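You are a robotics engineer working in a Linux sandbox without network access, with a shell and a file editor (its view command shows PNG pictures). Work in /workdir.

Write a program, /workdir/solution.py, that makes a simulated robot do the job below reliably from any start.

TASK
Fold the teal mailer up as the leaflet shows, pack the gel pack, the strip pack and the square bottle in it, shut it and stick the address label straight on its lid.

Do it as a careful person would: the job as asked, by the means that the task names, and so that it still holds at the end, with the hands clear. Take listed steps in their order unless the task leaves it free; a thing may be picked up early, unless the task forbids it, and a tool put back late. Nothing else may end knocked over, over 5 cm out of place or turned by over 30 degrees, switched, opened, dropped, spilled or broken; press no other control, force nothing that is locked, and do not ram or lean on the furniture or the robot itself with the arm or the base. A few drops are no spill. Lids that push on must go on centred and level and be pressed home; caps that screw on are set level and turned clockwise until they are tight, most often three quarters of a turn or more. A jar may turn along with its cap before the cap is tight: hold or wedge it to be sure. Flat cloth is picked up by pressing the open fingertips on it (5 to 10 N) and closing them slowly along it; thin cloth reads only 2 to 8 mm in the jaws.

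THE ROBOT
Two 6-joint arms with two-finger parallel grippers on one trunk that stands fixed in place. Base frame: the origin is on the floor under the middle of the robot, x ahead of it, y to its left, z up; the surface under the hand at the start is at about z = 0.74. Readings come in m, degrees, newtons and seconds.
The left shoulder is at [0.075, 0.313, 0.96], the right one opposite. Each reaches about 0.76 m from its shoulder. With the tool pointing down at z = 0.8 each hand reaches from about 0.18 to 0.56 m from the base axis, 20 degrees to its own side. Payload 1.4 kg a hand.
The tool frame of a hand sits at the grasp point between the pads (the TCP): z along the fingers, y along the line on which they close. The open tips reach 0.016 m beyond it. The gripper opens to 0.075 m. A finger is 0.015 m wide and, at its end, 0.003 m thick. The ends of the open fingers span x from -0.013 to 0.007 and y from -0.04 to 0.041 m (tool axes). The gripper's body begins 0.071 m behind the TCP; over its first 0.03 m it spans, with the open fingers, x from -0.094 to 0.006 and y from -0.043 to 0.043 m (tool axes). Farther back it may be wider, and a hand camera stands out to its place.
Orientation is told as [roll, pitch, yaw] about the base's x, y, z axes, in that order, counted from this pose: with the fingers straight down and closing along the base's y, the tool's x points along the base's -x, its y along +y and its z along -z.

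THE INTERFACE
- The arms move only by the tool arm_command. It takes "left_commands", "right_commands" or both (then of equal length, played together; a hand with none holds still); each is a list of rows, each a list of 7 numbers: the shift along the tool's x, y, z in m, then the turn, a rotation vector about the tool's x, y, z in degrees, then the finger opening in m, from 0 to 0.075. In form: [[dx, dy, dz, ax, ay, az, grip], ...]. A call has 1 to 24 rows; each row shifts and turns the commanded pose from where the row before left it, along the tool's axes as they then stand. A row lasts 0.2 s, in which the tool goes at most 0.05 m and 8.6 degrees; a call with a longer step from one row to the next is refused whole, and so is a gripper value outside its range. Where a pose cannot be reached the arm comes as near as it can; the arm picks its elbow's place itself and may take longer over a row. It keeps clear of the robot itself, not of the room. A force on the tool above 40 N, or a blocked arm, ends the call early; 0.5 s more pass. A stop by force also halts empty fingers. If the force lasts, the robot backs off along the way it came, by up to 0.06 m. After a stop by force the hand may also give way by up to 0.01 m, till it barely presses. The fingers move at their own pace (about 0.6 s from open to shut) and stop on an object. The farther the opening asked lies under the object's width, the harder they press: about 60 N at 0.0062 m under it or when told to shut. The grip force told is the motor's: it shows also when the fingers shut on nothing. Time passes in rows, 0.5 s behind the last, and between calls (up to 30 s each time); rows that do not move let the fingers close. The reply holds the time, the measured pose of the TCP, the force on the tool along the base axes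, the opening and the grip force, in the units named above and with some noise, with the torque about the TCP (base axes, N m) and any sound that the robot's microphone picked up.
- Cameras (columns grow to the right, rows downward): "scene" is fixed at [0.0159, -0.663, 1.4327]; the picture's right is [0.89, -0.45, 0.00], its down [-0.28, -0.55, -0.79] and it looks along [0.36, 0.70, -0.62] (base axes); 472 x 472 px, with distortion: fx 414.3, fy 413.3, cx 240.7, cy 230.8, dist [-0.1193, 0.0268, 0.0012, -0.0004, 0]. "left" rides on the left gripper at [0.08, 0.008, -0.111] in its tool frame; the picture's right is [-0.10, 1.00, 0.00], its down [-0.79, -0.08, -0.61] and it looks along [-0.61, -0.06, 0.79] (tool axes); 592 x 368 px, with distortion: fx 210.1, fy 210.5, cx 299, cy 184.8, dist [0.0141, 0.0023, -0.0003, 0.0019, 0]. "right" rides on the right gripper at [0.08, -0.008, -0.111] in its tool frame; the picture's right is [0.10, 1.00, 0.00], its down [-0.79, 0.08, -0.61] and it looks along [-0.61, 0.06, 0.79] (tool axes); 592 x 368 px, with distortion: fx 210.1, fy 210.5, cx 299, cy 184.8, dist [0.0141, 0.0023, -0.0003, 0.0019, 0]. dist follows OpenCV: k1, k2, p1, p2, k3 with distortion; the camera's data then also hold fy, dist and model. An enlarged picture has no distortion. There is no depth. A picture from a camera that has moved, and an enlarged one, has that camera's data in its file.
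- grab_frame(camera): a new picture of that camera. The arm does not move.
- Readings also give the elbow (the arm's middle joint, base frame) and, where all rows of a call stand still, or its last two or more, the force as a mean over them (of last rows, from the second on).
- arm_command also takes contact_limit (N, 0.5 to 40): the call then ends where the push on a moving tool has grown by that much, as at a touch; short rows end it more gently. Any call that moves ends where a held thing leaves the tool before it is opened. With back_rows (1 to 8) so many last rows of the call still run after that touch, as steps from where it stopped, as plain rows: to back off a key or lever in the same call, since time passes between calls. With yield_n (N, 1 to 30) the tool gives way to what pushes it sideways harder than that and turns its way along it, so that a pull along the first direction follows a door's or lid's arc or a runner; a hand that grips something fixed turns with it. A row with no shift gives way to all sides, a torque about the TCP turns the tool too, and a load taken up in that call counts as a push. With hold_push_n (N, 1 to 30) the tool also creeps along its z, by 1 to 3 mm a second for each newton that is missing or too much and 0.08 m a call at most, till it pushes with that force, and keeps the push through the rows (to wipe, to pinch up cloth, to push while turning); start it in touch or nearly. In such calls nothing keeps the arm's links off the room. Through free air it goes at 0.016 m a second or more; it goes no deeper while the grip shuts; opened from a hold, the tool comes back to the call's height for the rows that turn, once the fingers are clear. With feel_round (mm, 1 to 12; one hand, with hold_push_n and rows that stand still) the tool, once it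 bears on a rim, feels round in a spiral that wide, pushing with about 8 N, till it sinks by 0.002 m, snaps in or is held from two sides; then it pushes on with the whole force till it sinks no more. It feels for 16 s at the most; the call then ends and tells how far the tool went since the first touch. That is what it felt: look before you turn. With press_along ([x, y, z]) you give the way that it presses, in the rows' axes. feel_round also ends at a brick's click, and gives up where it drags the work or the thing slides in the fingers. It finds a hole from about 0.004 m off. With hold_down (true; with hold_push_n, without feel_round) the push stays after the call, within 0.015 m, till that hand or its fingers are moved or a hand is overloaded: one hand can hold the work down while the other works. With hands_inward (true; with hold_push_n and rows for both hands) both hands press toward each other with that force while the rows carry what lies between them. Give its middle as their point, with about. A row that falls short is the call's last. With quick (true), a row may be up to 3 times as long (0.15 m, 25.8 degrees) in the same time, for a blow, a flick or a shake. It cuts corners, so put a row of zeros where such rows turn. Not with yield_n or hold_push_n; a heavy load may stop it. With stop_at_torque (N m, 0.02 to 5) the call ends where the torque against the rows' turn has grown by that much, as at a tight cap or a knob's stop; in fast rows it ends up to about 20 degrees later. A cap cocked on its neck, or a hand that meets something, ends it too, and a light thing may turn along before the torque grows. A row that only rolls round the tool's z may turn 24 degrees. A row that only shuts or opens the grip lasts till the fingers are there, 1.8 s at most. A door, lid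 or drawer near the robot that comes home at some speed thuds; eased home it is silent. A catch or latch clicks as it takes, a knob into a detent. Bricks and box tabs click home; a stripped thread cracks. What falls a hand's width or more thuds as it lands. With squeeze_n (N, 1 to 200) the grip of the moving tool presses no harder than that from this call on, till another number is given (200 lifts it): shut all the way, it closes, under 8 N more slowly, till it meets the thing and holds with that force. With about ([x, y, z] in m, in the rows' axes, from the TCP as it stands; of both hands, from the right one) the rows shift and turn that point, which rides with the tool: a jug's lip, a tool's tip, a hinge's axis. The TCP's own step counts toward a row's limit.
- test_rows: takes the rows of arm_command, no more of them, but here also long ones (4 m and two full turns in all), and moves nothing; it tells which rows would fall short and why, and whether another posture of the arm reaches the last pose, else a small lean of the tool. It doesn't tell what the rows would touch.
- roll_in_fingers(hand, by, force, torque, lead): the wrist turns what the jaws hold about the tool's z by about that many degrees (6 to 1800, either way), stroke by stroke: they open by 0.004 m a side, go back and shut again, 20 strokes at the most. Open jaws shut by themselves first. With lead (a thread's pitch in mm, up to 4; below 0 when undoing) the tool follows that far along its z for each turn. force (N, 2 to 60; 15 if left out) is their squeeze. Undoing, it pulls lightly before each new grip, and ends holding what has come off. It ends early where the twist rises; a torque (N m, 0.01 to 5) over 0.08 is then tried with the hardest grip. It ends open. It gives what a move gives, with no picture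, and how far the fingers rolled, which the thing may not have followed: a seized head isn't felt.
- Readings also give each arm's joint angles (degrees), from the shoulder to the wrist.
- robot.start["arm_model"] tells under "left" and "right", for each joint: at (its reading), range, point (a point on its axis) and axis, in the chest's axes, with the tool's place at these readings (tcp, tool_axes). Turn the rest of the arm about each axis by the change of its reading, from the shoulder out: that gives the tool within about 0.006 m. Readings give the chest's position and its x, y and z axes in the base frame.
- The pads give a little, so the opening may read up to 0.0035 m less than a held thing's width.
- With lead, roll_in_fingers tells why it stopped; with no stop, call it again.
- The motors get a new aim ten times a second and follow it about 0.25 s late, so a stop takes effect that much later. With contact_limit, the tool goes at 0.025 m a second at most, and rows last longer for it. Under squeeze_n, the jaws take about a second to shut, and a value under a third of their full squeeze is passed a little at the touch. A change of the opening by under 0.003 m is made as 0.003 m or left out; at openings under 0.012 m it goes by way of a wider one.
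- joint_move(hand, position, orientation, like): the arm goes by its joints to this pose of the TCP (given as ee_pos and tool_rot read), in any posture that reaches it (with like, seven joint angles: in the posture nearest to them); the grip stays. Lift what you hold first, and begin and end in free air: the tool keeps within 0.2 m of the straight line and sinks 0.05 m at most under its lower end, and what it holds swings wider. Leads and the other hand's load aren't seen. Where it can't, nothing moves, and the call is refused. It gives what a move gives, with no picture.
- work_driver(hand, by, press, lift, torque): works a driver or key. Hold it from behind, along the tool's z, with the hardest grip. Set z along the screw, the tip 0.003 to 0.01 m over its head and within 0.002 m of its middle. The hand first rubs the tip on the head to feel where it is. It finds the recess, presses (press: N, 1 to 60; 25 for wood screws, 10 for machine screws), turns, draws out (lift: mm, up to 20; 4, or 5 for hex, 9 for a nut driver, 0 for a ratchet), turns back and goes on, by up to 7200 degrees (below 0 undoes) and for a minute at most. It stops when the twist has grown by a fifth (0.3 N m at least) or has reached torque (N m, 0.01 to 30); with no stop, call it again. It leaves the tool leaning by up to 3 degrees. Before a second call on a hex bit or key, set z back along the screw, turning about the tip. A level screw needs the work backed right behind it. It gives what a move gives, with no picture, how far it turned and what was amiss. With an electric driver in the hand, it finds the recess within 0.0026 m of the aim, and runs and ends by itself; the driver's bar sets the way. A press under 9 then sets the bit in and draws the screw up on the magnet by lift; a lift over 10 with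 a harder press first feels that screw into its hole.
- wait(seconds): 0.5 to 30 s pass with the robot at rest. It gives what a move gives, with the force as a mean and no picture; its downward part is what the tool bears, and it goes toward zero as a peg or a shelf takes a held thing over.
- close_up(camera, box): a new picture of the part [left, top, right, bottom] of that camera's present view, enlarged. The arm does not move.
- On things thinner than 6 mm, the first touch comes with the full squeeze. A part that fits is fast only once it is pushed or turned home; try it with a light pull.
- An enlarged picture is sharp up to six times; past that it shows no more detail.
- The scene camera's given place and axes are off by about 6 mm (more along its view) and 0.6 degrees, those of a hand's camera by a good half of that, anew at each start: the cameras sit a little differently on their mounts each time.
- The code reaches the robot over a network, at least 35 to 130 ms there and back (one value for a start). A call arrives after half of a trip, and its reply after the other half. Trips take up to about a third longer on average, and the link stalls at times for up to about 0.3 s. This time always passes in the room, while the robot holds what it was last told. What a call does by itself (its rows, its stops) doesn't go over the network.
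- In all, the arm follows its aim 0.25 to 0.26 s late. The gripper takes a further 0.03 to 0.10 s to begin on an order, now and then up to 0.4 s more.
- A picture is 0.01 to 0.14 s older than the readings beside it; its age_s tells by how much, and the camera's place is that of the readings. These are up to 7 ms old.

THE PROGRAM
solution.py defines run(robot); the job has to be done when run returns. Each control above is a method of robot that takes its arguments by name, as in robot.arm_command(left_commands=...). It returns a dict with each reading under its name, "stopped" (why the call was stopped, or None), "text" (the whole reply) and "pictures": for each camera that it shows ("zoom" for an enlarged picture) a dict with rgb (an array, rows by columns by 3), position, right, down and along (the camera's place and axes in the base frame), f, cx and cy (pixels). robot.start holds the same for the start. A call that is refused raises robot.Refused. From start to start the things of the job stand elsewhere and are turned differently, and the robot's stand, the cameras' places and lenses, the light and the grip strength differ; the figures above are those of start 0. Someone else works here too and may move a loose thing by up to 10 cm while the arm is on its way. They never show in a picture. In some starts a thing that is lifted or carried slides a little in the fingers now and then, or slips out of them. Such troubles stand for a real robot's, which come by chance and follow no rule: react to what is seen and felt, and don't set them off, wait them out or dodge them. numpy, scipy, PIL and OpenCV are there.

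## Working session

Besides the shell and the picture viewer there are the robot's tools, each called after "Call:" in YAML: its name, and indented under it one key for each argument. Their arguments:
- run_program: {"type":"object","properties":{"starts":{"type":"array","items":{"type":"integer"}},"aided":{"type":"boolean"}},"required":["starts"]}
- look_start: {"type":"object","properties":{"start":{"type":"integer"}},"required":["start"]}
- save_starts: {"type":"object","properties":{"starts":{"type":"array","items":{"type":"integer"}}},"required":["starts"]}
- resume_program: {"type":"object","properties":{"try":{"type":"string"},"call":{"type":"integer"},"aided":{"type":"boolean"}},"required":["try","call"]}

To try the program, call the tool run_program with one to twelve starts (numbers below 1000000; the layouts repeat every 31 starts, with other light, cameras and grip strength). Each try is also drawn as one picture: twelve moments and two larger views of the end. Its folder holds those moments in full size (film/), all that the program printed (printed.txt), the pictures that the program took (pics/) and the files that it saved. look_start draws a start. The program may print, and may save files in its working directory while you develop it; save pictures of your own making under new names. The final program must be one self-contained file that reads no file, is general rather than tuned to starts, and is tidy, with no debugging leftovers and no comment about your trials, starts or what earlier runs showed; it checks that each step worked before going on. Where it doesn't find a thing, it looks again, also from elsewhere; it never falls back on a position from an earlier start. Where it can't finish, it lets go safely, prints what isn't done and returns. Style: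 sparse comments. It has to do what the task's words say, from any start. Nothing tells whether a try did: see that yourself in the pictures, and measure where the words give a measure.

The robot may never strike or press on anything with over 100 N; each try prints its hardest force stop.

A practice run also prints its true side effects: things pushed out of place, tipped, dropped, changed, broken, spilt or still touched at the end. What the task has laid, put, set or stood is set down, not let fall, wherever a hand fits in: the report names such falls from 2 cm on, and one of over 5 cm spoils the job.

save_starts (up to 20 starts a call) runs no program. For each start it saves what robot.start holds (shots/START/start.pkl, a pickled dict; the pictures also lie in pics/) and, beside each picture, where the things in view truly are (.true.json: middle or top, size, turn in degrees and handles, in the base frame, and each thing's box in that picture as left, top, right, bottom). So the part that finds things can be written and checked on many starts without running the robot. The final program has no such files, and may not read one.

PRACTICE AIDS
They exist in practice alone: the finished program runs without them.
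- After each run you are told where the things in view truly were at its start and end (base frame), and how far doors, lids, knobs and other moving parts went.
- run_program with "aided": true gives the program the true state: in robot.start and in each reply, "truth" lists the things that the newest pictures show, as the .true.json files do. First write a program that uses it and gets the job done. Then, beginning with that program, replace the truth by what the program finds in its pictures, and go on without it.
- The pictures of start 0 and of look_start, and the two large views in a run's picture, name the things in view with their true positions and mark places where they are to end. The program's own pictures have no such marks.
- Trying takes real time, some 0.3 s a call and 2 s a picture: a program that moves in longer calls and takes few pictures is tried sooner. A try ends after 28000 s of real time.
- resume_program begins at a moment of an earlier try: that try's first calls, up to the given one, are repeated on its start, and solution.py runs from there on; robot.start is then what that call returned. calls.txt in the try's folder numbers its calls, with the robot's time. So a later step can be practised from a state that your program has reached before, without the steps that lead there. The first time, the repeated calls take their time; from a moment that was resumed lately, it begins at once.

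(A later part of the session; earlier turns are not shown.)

```bash
cd /workdir; ls; ls dev src exp; wc -l src/*.py; cat exp/e32.py
```

```text
dev
exp
pics
runs
shots
solution.py
src
start0
dev:
build.py
calib.pkl
calib.py
calib2.py
devtools.py
dry.py
ed.py
geom.py
lib.py
logs.sh
mont.py
old_f_fold.py
old_sweep.py
rect.py
show.sh
summ.py
sysid.py
sysid2.py
sysid3.py
t.py
tips.py
top.py
trunk.py

exp:
e1.py
e10.py
e11.py
e12.py
e13.py
e14.py
e15.py
e16.py
e17.py
e18.py
e19.py
e2.py
e20.py
e21.py
e22.py
e23.py
e24.py
e25.py
e26.py
e27.py
e28.py
e29.py
e3.py
e30.py
e31.py
e32.py
e33.py
e4.py
e5.py
e6.py
e7.py
e8.py
e9.py

src:
a_geom.py
b_arm.py
c_model.py
c_room.py
d_sight.py
e_job.py
f_fold.py
   84 src/a_geom.py
  185 src/b_arm.py
   75 src/c_model.py
  122 src/c_room.py
  285 src/d_sight.py
  168 src/e_job.py
  285 src/f_fold.py
 1204 total
def experiment(job):
    job.things = {'feeder': job.things['feeder']}
    job.fold_back(); save(job, 'back')
    job.fold_side(1); save(job, 'right')
```

```bash
cd /workdir; cat src/a_geom.py src/b_arm.py
```

```text
"""Folds the teal mailer, packs it, shuts it and labels it. Lengths in mm, angles in degrees."""
import cv2
import numpy as np
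from scipy.optimize import least_squares
from scipy.spatial import ConvexHull, cKDTree
from scipy.spatial.transform import Rotation

X, Y, Z = np.eye(3)
DOWN = np.diag([-1.0, 1.0, -1.0])
TABLE = 740.0


class Failure(Exception):
    pass


# ---------------------------------------------------------------- geometry

def vec(*a):
    return np.array(a, float)


def unit(v):
    v = np.asarray(v, float)
    return v / np.maximum(np.linalg.norm(v, axis=-1, keepdims=True), 1e-12)


def sin(a):
    return np.sin(np.radians(a))


def cos(a):
    return np.cos(np.radians(a))


def bearing(v):
    return float(np.degrees(np.arctan2(v[1], v[0])))


def wrap(a, period=360.0):
    return (a + period / 2) % period - period / 2


def turn(rotvec):
    return cv2.Rodrigues(np.radians(np.asarray(rotvec, float)))[0]


def rotvec(R):
    return Rotation.from_matrix(R[:3, :3]).as_rotvec(degrees=True)


def pose(p=(0, 0, 0), R=None):
    T = np.eye(4)
    T[:3, 3] = p
    if R is not None:
        T[:3, :3] = R[:3, :3]
    return T


def inv(T):
    return pose(-T[:3, :3].T @ T[:3, 3], T[:3, :3].T)


def apply(T, points):
    return np.asarray(points, float) @ T[:3, :3].T + T[:3, 3]


def about(point, rv):
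    R = turn(rv)
    return pose(point - R @ point, R)


def flat(x, y, yaw, z=TABLE):
    return pose((x, y, z), turn(Z * yaw))


def shifted(T, d):
    return pose(T[:3, 3] + d, T)


def blend(A, B, t):
    return pose(A[:3, 3] + t * (B[:3, 3] - A[:3, 3]), A[:3, :3] @ turn(t * rotvec(inv(A) @ B)))


# ---------------------------------------------------------------- arms

WRIST = vec(-44.0, 0, -166.3)
TIP = vec(0, 0, 16.0)
UPPER, FORE, FORE_RISE, DROP = 264.0, np.hypot(245, 60), bearing((245, 60)), 74.0
LOW = vec(-140, -88, 20, -88, -88, -118)
HIGH = vec(140, 118, 175, 88, 88, 118)
STIFFNESS = vec(80, 80, 80, 10, 11, 10) * np.radians(1000)
FRICTION = vec(0.24, 0.54, 0.45, 0.31, 0.37, 0.33)
SIDE = {'left': 1, 'right': -1}


def forward(side, q):
    """Pose of the fingertips for joint angles q."""
    pitch, rise = q[1] + q[2] + q[3] - 180, 90 + FORE_RISE - q[1] - q[2]
    r = 20 + UPPER * sin(q[1]) + FORE * cos(rise) - DROP * sin(pitch)
    z = 960 + UPPER * cos(q[1]) + FORE * sin(rise) - DROP * cos(pitch)
    R = turn(Z * q[0]) @ turn(Y * pitch) @ turn(X * q[4]) @ turn(Z * q[5]) @ DOWN
    return pose(vec(60 + r * cos(q[0]), 300 * side + r * sin(q[0]), z) + R @ (TIP - WRIST), R)


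def inverse(side, T):
    """Joint angles for a fingertip pose, and the room left to the nearest limit."""
    w = apply(T, WRIST - TIP) - (60, 300 * side, 960)
    swing = bearing(w)
    R = turn(-Z * swing) @ T[:3, :3] @ DOWN
    pitch = bearing((R[2, 2], R[0, 2]))
    lean = -np.degrees(np.arcsin(np.clip(R[1, 2], -1, 1)))
    r, z = np.hypot(w[0], w[1]) - 20 + DROP * sin(pitch), w[2] + DROP * cos(pitch)
    d = np.hypot(r, z)
    up = bearing((r, z)) + np.degrees(np.arccos(min(1, (UPPER ** 2 + d * d - FORE ** 2) / (2 * UPPER * d))))
    rise = bearing((r - UPPER * cos(up), z - UPPER * sin(up)))
    q = vec(swing, 90 - up, FORE_RISE + up - rise, pitch + 90 - FORE_RISE + rise, lean, bearing((R[1, 1], R[1, 0])))
    return q, min((q - LOW).min(), (HIGH - q).min()) + min(0, UPPER + FORE - d)


def levers(side, q):
    """The torque on each joint for a unit push of the fingertips along x, y and z."""
    return np.array([forward(side, q + d)[:3, 3] - forward(side, q)[:3, 3] for d in np.eye(6) / 100]) * np.degrees(100)


def bent(side, T, push):
    """The pose to command so that the fingertips push like this at T."""
    q = inverse(side, T)[0]
    return forward(side, q + levers(side, q) @ push / STIFFNESS)


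class Aim:
    """A waypoint: the fingertips' pose, opening and push, the folds that have changed by then, and what may be touched."""

    def __init__(self, T, grip=None, push=(0, 0, 0), folds=None, touch=()):
        self.T, self.grip, self.push, self.folds, self.touch = T, grip, np.array(push, float), folds or {}, touch


class Arm:
    """One arm. Its poses are those of the point between the fingertips."""

    def __init__(self, name, reading):
        self.name, self.side = name, SIDE[name]
        self.bias, self.slack = np.zeros(6), np.zeros(6)
        self.note(reading)
        self.grip = min(75.0, self.width)
        self.restart(self.read)

    def note(self, reading):
        R = Rotation.from_euler('xyz', reading[self.name + '_tool_rot'], degrees=True).as_matrix() @ DOWN
        self.read = pose(np.array(reading[self.name + '_ee_pos']) * 1000, R) @ pose(TIP)
        self.width = reading[self.name + '_grip_width'] * 1000

    def restart(self, T):
        self.sent, self.wanted, self.push = T, T, np.zeros(3)

    def to_true(self, T, bias=None):
        q = inverse(self.side, T)[0]
        return forward(self.side, q + (self.bias if bias is None else bias)) @ inv(forward(self.side, q)) @ T

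    def to_read(self, T):
        return self.to_true(T, -self.bias)

    def room(self, T):
        return inverse(self.side, self.to_read(T))[1]

    @property
    def at(self):
        return self.to_true(self.read)

    @property
    def goal(self):
        return self.to_true(self.wanted)

    @property
    def force(self):
        """The push of the fingertips, from how far the soft joints have given."""
        q = inverse(self.side, self.read)[0]
        given = inverse(self.side, self.sent)[0] - q
        A = levers(self.side, q) / (STIFFNESS * FRICTION)[:, None]
        return np.linalg.lstsq(A, given / FRICTION, rcond=None)[0]

    def stiffness(self, along):
        return 1 / (np.square(levers(self.side, inverse(self.side, self.read)[0]) @ along) / STIFFNESS).sum() / np.radians(1)

    def commands(self, stations):
        """Poses to command so that the joints, with their give and friction, pass through these stations."""
        last, out = inverse(self.side, self.read)[0], []
        for T, grip, push in stations:
            q, room = inverse(self.side, T)
            if room < -1:
                raise Failure(f'the {self.name} arm cannot reach far enough')
            self.slack, last = np.clip(self.slack + (q - last) / 0.25, -1, 1), q
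            give = levers(self.side, q) @ push / STIFFNESS if push.any() else 0
            out.append((forward(self.side, np.clip(q + FRICTION * self.slack + give, LOW, HIGH)), grip))
        return out


def row(A, B, grip):
    step = pose(TIP) @ inv(A) @ B @ pose(-TIP)
    return [*map(float, step[:3, 3] / 1000), *map(float, rotvec(step)), float(np.clip(grip, 0, 75)) / 1000]


def rows_needed(A, B, speed, spin):
    step = row(A, B, 0)
    return max(np.linalg.norm(step[:3]) * 5000 / speed, np.linalg.norm(step[3:6]) * 5 / spin)


class Body:
    """Sends fingertip paths of one or both arms to the robot."""

    def __init__(self, robot):
        self.robot = robot
        self.left, self.right = Arm('left', robot.start), Arm('right', robot.start)

    def note(self, reply):
        self.left.note(reply)
        self.right.note(reply)
        return reply

    def move(self, paths, speed=150, spin=32, rest=0, **options):
        """paths: arm -> list of poses or aims; the lists are played in step."""
        stations = {arm: [(arm.wanted, arm.grip, arm.push)] for arm in paths}
        for k in range(max(map(len, paths.values()))):
            legs, n = {}, 1
            for arm, path in paths.items():
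                A, g, f = stations[arm][-1]
                aim = path[min(k, len(path) - 1)]
                aim = aim if isinstance(aim, Aim) else Aim(aim)
                B = arm.to_read(aim.T)
                n = max(n, rows_needed(A, B, speed, spin), np.linalg.norm(aim.push - f) / 3)
                legs[arm] = A, B, g, g if aim.grip is None else aim.grip, f, aim.push
            n = int(np.ceil(n - 1e-6))
            for arm, (A, B, g, h, f, e) in legs.items():
                stations[arm] += [(blend(A, B, t), g + (h - g) * t, f + (e - f) * t) for t in np.arange(1, n + 1) / n]
        tracks = {arm: [(arm.sent, arm.grip)] + arm.commands(s[1:] + s[-1:] * rest) for arm, s in stations.items()}
        rows = {arm: [] for arm in paths}
        for i in range(1, len(next(iter(tracks.values())))):
            n = int(max(rows_needed(t[i - 1][0], t[i][0], 240, 42) for t in tracks.values())) + 1
            for arm, t in tracks.items():
                steps = [blend(t[i - 1][0], t[i][0], j / n) for j in range(n + 1)]
                rows[arm] += [row(A, B, t[i][1]) for A, B in zip(steps, steps[1:])]
        for arm in paths:
            arm.sent, (arm.wanted, arm.grip, arm.push) = tracks[arm][-1][0], stations[arm][-1]
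        for i in range(0, len(rows[arm]), 24):
            part = {arm.name + '_commands': r[i:i + 24] for arm, r in rows.items()}
            reply = self.note(self.robot.arm_command(**part, **options))
            if reply['stopped']:
                for arm in paths:
                    arm.restart(arm.read)
                break
            if 'out of reach' in reply['text']:
                raise Failure('a hand cannot reach far enough')
        return reply

    def jump(self, arm, T):
        """A move by the joints, which also renews the commanded pose."""
        goal = arm.to_read(T)
        angles = Rotation.from_matrix(goal[:3, :3] @ DOWN).as_euler('xyz', degrees=True)
        try:
            reply = self.robot.joint_move(hand=arm.name, position=(apply(goal, -TIP) / 1000).tolist(),
                                          orientation=angles.tolist())
        except self.robot.Refused:
            return False
        self.note(reply)
        arm.restart(arm.read if reply['stopped'] else goal)
        return not reply['stopped']
```

```bash
cd /workdir; cat src/c_model.py src/c_room.py src/e_job.py
```

```text
# ---------------------------------------------------------------- the mailer
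# Its frame: origin under the middle of the floor, x to the right, y toward the lid.

HALF = 1.5


def mirrored(half):
    return half + [(-x, y) for x, y in half[::-1]]


def die_cut():
    """name -> (parent, point on the crease, outward direction, outline) in the flat blank."""
    ear = [(95, 56.8), (139.5, 56.8), (143.3, 61), (143.3, 93), (119, 107.3), (95, 109)]
    wing = [(87, 114.3), (92, 114.7), (100, 117.3), (110, 124.5), (120, 135), (128.5, 146.5), (135, 157),
            (135, 191.7), (87, 208.8)]
    flap = [(81.8, 216), (81.8, 246), (80, 254.5), (75.4, 260.7), (69.2, 265), (61, 267)]
    panels = {'floor': (None, (0, 0), (0, 0), mirrored([(98.3, -54), (98.3, 54)])),
              'front': ('floor', (0, -54), (0, -1), mirrored([(95, -111.3), (95, -54)])),
              'back': ('floor', (0, 54), (0, 1), mirrored([(95, 54), (95, 112)])),
              'lid': ('back', (0, 112), (0, 1), mirrored([(87, 112), (87, 216)])),
              'flap': ('lid', (0, 216), (0, 1), mirrored(flap))}
    for s in (1, -1):
        parts = {'front ear': ('front', 95, [(x, -y) for x, y in ear[::-1]]),
                 'back ear': ('back', 95, ear),
                 'wing': ('lid', 87, wing),
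                 'outer': ('floor', 98.3, [(98.3, -55), (156.3, -55), (156.3, 55), (98.3, 55)]),
                 'top': (('outer', s), 156.3, [(156.3, -51), (163, -50.7), (163, 50.7), (156.3, 51)]),
                 'inner': (('top', s), 163, [(163, -50.7), (218.1, -48.4), (218.1, 48.4), (163, 50.7)])}
        for name, (parent, at, outline) in parts.items():
            panels[name, s] = parent, (s * at, 0), (s, 0), [(s * x, y) for x, y in outline[::s]]
    return {name: (parent, vec(*at, HALF), vec(*out, 0), np.array([(*p, HALF) for p in outline]))
            for name, (parent, at, out, outline) in panels.items()}


PANELS = die_cut()
NAMES = list(PANELS)
CREASES = NAMES[1:]


def frames(angles):
    """Where the folds take each panel, in the mailer's frame."""
    out = {'floor': np.eye(4)}
    for name in CREASES:
        parent, at, outward, _ = PANELS[name]
        out[name] = out[parent] @ about(at, vec(outward[1], -outward[0], 0) * angles.get(name, 0))
    return out


def cut_edges(step=4.0):
    """Points along the cut edges: panel index, place and outward direction."""
    found = []
    for k, (name, (_, _, _, outline)) in enumerate(PANELS.items()):
        for a, b in zip(outline, np.roll(outline, -1, 0)):
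            n, d = int(np.linalg.norm(b - a) / step), unit(b - a)
            out = vec(d[1], -d[0], 0)
            for t in (np.arange(n) + 0.5) / max(n, 1):
                p = a + t * (b - a)
                joined = any(cv2.pointPolygonTest(o[3][:, :2].astype('f4'), tuple((p + out / 2)[:2]), False) >= 0
                             for o in PANELS.values())
                notch, tab = name == 'front' and abs(p[0]) < 12, abs(p[0]) > 218 and 16 < abs(p[1]) < 40
                if not (joined or notch or tab):
                    found.append((k, p, out))
    for s in (1, -1):
        for t in (1, -1):
            for y in (21, 26, 31, 36):
                found += [(0, vec(s * 88.8, t * y, HALF), s * X), (0, vec(s * 93.6, t * y, HALF), -s * X)]
            found += [(0, vec(s * 91.2, t * 16.8, HALF), t * Y), (0, vec(s * 91.2, t * 39.6, HALF), -t * Y)]
    for a in (30, 60, 90, 120, 150):
        found.append((1, vec(10.4 * cos(a), 10.4 * sin(a) - 111.3, HALF), -vec(cos(a), sin(a), 0)))
    return [np.array(column) for column in zip(*found)]


EDGE_PANEL, EDGE_AT, EDGE_OUT = cut_edges()


def panel_points(outline, step=6.0):
    rim = [a + t * (b - a) for a, b in zip(outline, np.roll(outline, -1, 0))
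           for t in np.arange(0, 1, step / np.linalg.norm(b - a))]
    low, high = outline.min(0), outline.max(0)
    inside = [(x, y, HALF) for x in np.arange(low[0] + 4, high[0], 9) for y in np.arange(low[1] + 4, high[1], 9)
              if cv2.pointPolygonTest(outline[:, :2].astype('f4'), (x, y), False) > 0]
    return np.array(rim + inside)


POINTS = {name: panel_points(panel[3]) for name, panel in PANELS.items()}


# ---------------------------------------------------------------- room for the hands

NOTHING = np.zeros((0, 3))


def block(xs, ys, zs):
    return np.array([(x, y, z) for x in xs for y in ys for z in zs], float)


def solid(T, size, step=10.0):
    """Points that fill a cuboid."""
    return apply(T, block(*(np.linspace(-s / 2, s / 2, int(s / step) + 2) for s in size)))


CASING = [block((-94, 6), (-48, 48), (-117, -80)), block((-76, -12), (-32, 32), (-215, -117)),
          block((66, 100), (-22, 22), (-150, -115)), block((-20, 70), (-8, 8), (-140, -120))]
FINGER_CUTS = [block((x, 6), (0, t), (z,)) for z, x, t in ((0, -6, 3), (-22, -24, 8), (-45, -48, 18), (-62, -92, 27),
                                                           (-80, -94, 28))]
FINGER = [np.vstack(pair) for pair in zip(FINGER_CUTS, FINGER_CUTS[1:])]
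CASING_FACES, FINGER_FACES = ([np.unique(ConvexHull(part).equations.round(6), axis=0) for part in parts]
                              for parts in (CASING, FINGER))
CASING_POINTS = np.unique(np.vstack([(p[:, None] + p).reshape(-1, 3) / 2 for p in CASING]), axis=0)
BULK, BULK_RADII = np.array([(87, -8, -136), (-44, -6, -195), (-37, -2, -59)]), vec(31, 52, 88)


def fingers(width):
    return [(part + Y * width / 2) * (1, s, 1) for s in (1, -1) for part in FINGER]


def hand_points(T, width):
    return apply(T, np.vstack([CASING_POINTS] + fingers(width)))


def outside(faces, p):
    return min((p @ H[:, :3].T + H[:, 3]).max(1).min() for H in faces) if len(p) else 50.0


def hand_gaps(T, width, points):
    """How far the nearest of the points lies from the gripper's casing and from its fingers."""
    p = apply(inv(T), points)
    p = p[(abs(p - (0, 0, -105)) < (130, 90, 140)).all(1)]
    near = p[(p[:, 2] > -100) & (p[:, 0] < 30)]
    return (outside(CASING_FACES, p[p[:, 2] < -50]),
            outside(FINGER_FACES, np.c_[near[:, 0], abs(near[:, 1]) - width / 2, near[:, 2]]))


def link_points(side, T):
    """Points along the middle of the wrist's motor, the wrist and the forearm."""
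    q = inverse(side, T)[0]
    out, wrist = vec(cos(q[0]), sin(q[0]), 0), apply(T, WRIST - TIP)
    pitch = q[1] + q[2] + q[3] - 180
    knuckle = wrist + DROP * (out * sin(pitch) + Z * cos(pitch))
    elbow = vec(60, 300 * side, 960) + out * (20 + UPPER * sin(q[1])) + Z * UPPER * cos(q[1])
    motor = wrist + 65 * (out * cos(pitch) - Z * sin(pitch))
    return np.vstack([np.linspace(motor, wrist, 3), (wrist + knuckle) / 2, np.linspace(knuckle, elbow, 8)])


class Posture:
    """An arm as an obstacle."""

    def __init__(self, side, T, width):
        self.T, self.width, self.points, self.links = T, width, hand_points(T, width), link_points(side, T)

    def gap(self, other):
        gaps = [np.linalg.norm(self.links[:, None] - other.links, axis=2).min() - 100]
        for a, b in ((self, other), (other, self)):
            gaps += [*hand_gaps(a.T, a.width, b.points), np.linalg.norm(a.points[:, None] - b.links, axis=2).min() - 52]
        return min(gaps)

    def link_gap(self, points):
        return np.linalg.norm(self.links[:7, None] - points[::3], axis=2).min(initial=90) - 40

    def table_gap(self):
        z = self.points[:, 2] - TABLE
        upper = apply(inv(self.T), self.points)[:, 2] < -30
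        return min(z[upper].min(), self.links[:, 2].min() - TABLE - 45)

    def trunk_gap(self):
        x, y, z = apply(self.T, BULK).T
        gaps = [np.linalg.norm(np.maximum(v, 0), axis=0) + np.minimum(v.max(0), 0)
                for v in (np.array([x - 150, z - 845]), np.array([x - 100, abs(abs(y) - 300) - 40, z - 962]))]
        return (np.minimum(*gaps) - BULK_RADII).min()


def search(misses, usual, spread, tries=24):
    """The values within the spread that miss least, with a slight liking for the usual ones."""
    usual, spread = np.array(usual, float), np.array(spread, float)

    def residuals(u):
        return np.r_[misses(usual + u * spread), 0.25 * u]

    def cost(u):
        return np.square(residuals(u)).sum()

    best = np.zeros(len(usual))
    if cost(best) > 0.02:
        best = least_squares(residuals, best, jac=lambda u: slopes(residuals, u), bounds=(-1, 1), max_nfev=10,
                             ftol=0.02).x
    if cost(best) > 1:
        guess = min(np.random.default_rng(0).uniform(-0.8, 0.8, (tries, len(usual))), key=cost)
        best = min(best, least_squares(residuals, guess, jac=lambda u: slopes(residuals, u), bounds=(-1, 1),
                                       max_nfev=10, ftol=0.02).x, key=cost)
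    return usual + best * spread


def slopes(function, x, step=0.03):
    here = function(x)
    return np.array([function(x + d) - here for d in np.eye(len(x)) * step]).T / step


# ---------------------------------------------------------------- planning moves

def hand(p, yaw, lean=0.0, toward=None):
    """Fingertips at p, the sloping side of the fingers toward yaw, the tips leaning toward a bearing."""
    toward = yaw if toward is None else toward
    return pose(p, turn(vec(sin(toward), -cos(toward), 0) * lean) @ turn(Z * yaw) @ DOWN)


def sided(s, T):
    """A hand's pose in the mailer's frame, mirrored where s is -1."""
    return np.diag([s, 1, 1, 1]) @ T @ np.diag([1, s, 1, 1])


def backed(T, d):
    return T @ pose((0, 0, -d))


def joint_line(arm, A, B):
    a, b = inverse(arm.side, A)[0], inverse(arm.side, B)[0]
    n = int(max(np.linalg.norm(A[:3, 3] - B[:3, 3]) / 28, abs(a - b).max() / 12)) + 1
    line = [(forward(arm.side, a + t * (b - a)), t) for t in np.arange(1, n) / n]
    return [pose(blend(A, B, t)[:3, 3], T) for T, t in line] + [B]


class Mover:
    # The room wanted: to joint limits, the table, the trunk, things from casing and fingers, and the other arm.
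    ROOM = vec(6, 12, 20, 12, 5, 20)
    edge = 0.0

    def __init__(self, robot):
        self.robot = robot
        self.body = Body(robot)
        self.left, self.right = self.body.left, self.body.right
        self.sight = Sight(robot, self.body)
        self.things, self.cards = {}, {}

    def other(self, arm):
        return self.left if arm is self.right else self.right

    def go(self, arm, *path, **options):
        return self.body.move({arm: list(path)}, **options)

    def rest_pose(self, arm):
        return hand((300, 290 * arm.side, 940), -45 * arm.side, 25)

    def way(self, v, s=1):
        return self.sight.place[:3, :3] @ (vec(*v) * (s, 1, 1))

    def card(self, changes):
        """Points on each panel after these changes to the folds and the place."""
        folds = {**self.sight.folds, **changes}
        place = folds.pop('place', self.sight.place)
        key = tuple(folds.values())
        if key not in self.cards:
            if len(self.cards) > 300:
                self.cards.clear()
            self.cards[key] = {name: apply(T, POINTS[name]) for name, T in frames(folds).items()}
        return {name: apply(place, points) for name, points in self.cards[key].items()}

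    def obstacles(self, changes):
        return {name: p[p[:, 2] > TABLE + 8] for name, p in {**self.card(changes), **self.things}.items()}

    def crowding(self, changes):
        """How far the mailer would fall short of room to the things, the trunk and the table's edge."""
        card = np.vstack(list(self.card(changes).values()))[::3]
        gaps = [cKDTree(points).query(card, distance_upper_bound=60)[0].min() for points in self.things.values()]
        gaps += [card[:, 0].min() - 150, apply(changes['place'], block((-70, 70), (-54, 54), (0,)))[:, 0].min() - self.edge + 15]
        return np.maximum(0, 1 - np.array(gaps) / 25)

    def postures(self, arm, aim=None):
        """Where the arm is and, if it pushes, where it is commanded to be."""
        aim = aim or Aim(arm.goal, arm.grip, arm.push)
        poses = [aim.T] + ([bent(arm.side, aim.T, aim.push)] if np.linalg.norm(aim.push) > 3 else [])
        return [Posture(arm.side, T, aim.grip) for T in poses]

    def room(self, scenes):
        """The room of each hand in each scene (arm -> aim); an arm that is left out stays where it is."""
        present, found = {arm: self.postures(arm) for arm in (self.left, self.right)}, []
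        for scene in scenes:
            placed = {**present, **{arm: self.postures(arm, aim) for arm, aim in scene.items()}}
            apart = min(a.gap(b) for a in placed[self.left] for b in placed[self.right])
            parts = self.obstacles({k: v for aim in scene.values() for k, v in aim.folds.items()})
            for arm, aim in scene.items():
                me = placed[arm][0]
                firm, soft = (np.vstack([NOTHING] + [p for name, p in parts.items() if (name in aim.touch) == touched])
                              for touched in (False, True))
                casing, finger = hand_gaps(aim.T, aim.grip, firm)
                found.append((min(arm.room(p.T) for p in placed[arm]), me.table_gap(),
                              min(p.trunk_gap() for p in placed[arm]),
                              min(casing, hand_gaps(aim.T, aim.grip, soft)[0], me.link_gap(firm), me.link_gap(soft)),
                              finger, apart))
        return np.array(found)

    def wants(self, scenes):
        """How far the scenes fall short of the room wanted."""
        flips = 0
        for arm in (self.left, self.right):
            joints = [inverse(arm.side, scene[arm].T)[0][5] for scene in scenes if arm in scene]
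            flips += (abs(np.diff(joints)) > 170).sum()
        moved = [self.crowding(aim.folds) for scene in scenes for aim in scene.values() if 'place' in aim.folds]
        return np.r_[np.ravel(moved), np.maximum(0, 1 - self.room(scenes) / self.ROOM).ravel(), 10.0 * flips]

    def plan(self, make, usual, spread, choices=((),)):
        """Values near the usual ones, after one of the choices, for which the scenes from make have room."""
        def cost(choice, values):
            return np.square(self.wants(make(*choice, *values))).sum()

        found = []
        for choice in sorted(choices, key=lambda choice: cost(choice, usual)):
            values = search(lambda values: self.wants(make(*choice, *values)), usual, spread)
            found.append((cost(choice, values), (*choice, *values)))
            if found[-1][0] < 0.3:
                break
        best = min(found)[1]
        least = self.room(make(*best)).min(0)
        log('plan', make.__name__, np.round(best), least.round(), min(found)[0], why(self, make(*best)))
        if (least < (0, -2, -5, -4, -4, -8)).any():
            raise Failure('the hands have no room')
        return best

    def route(self, arm, T, grip):
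        """A clear way from where the hand is to T."""
        A, best = arm.goal, (np.inf, None)
        for rise, out in [(0, 0)] + [(r, o) for o in (0, 70, 150) for r in (30, 70, 120, 180, 240)]:
            tops = [pose((*E[:2, 3], max(E[2, 3], min(A[2, 3], T[2, 3]) + rise)), E) for E in (A, T)]
            tops = [shifted(E, (-out / 3, out * arm.side, 0)) for E in tops] if rise else []
            stops = [A, *tops, T]
            aims = [Aim(E, grip) for P, Q in zip(stops, stops[1:]) for E in joint_line(arm, P, Q)]
            cost = (rise + out) / 500 + 3 * np.square(self.wants([{arm: aim} for aim in aims])[:-7]).sum()
            if cost < best[0]:
                best = cost, aims
            if best[0] < 0.3 + rise / 500:
                break
        if best[0] > 2:
            log('route', arm.name, best[0], self.room([{arm: aim} for aim in best[1]]).min(0).round())
        return best[1]

    def travel(self, arm, aim, *then, **options):
        return self.go(arm, *self.route(arm, aim.T, aim.grip), *then, **options)

    def park(self, arm):
        self.travel(arm, Aim(self.rest_pose(arm), 0), speed=200)

    def survey(self):
        arms = self.left, self.right
        self.body.move({arm: [Aim(self.rest_pose(arm), 0)] for arm in arms}, speed=200)
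        shots = [self.sight.shoot(camera) for camera in ('scene', 'left', 'right')]
        log('blank', self.sight.find_blank(shots))
        for shot in shots:
            log('fit', self.sight.fit([shot], (24, 18, 12, 8, 5, 3, 3)))
        for arm in arms:
            self.calibrate(arm)

    def calibrate(self, arm):
        centre, s, tips = apply(self.sight.place, (0, 40, 0)), arm.side, False
        ahead = bearing(centre - (60, 300 * s, 0))
        for back, height, yaw, lean, toward in ((60, 110, 0, 25, 0), (30, 70, -60, 25, -40), (10, 60, 0, 15, 0),
                                                (50, 70, 70, 25, 50)):
            p = centre + (-back * cos(ahead), -back * sin(ahead), height)
            T = hand(p, ahead + s * yaw, lean, ahead + s * toward)
            while arm.room(T) < 5:
                T = shifted(T, (-10 * cos(ahead), -10 * sin(ahead), 0))
            self.go(arm, Aim(T, 0 if tips else 75), rest=1)
            tips = tips or self.sight.see_fingertips(arm)
            log('calib', tips, self.sight.fit([self.sight.shoot(arm.name)], (14, 10, 6, 4, 3)))
        self.go(arm, Aim(self.rest_pose(arm), 0))
```

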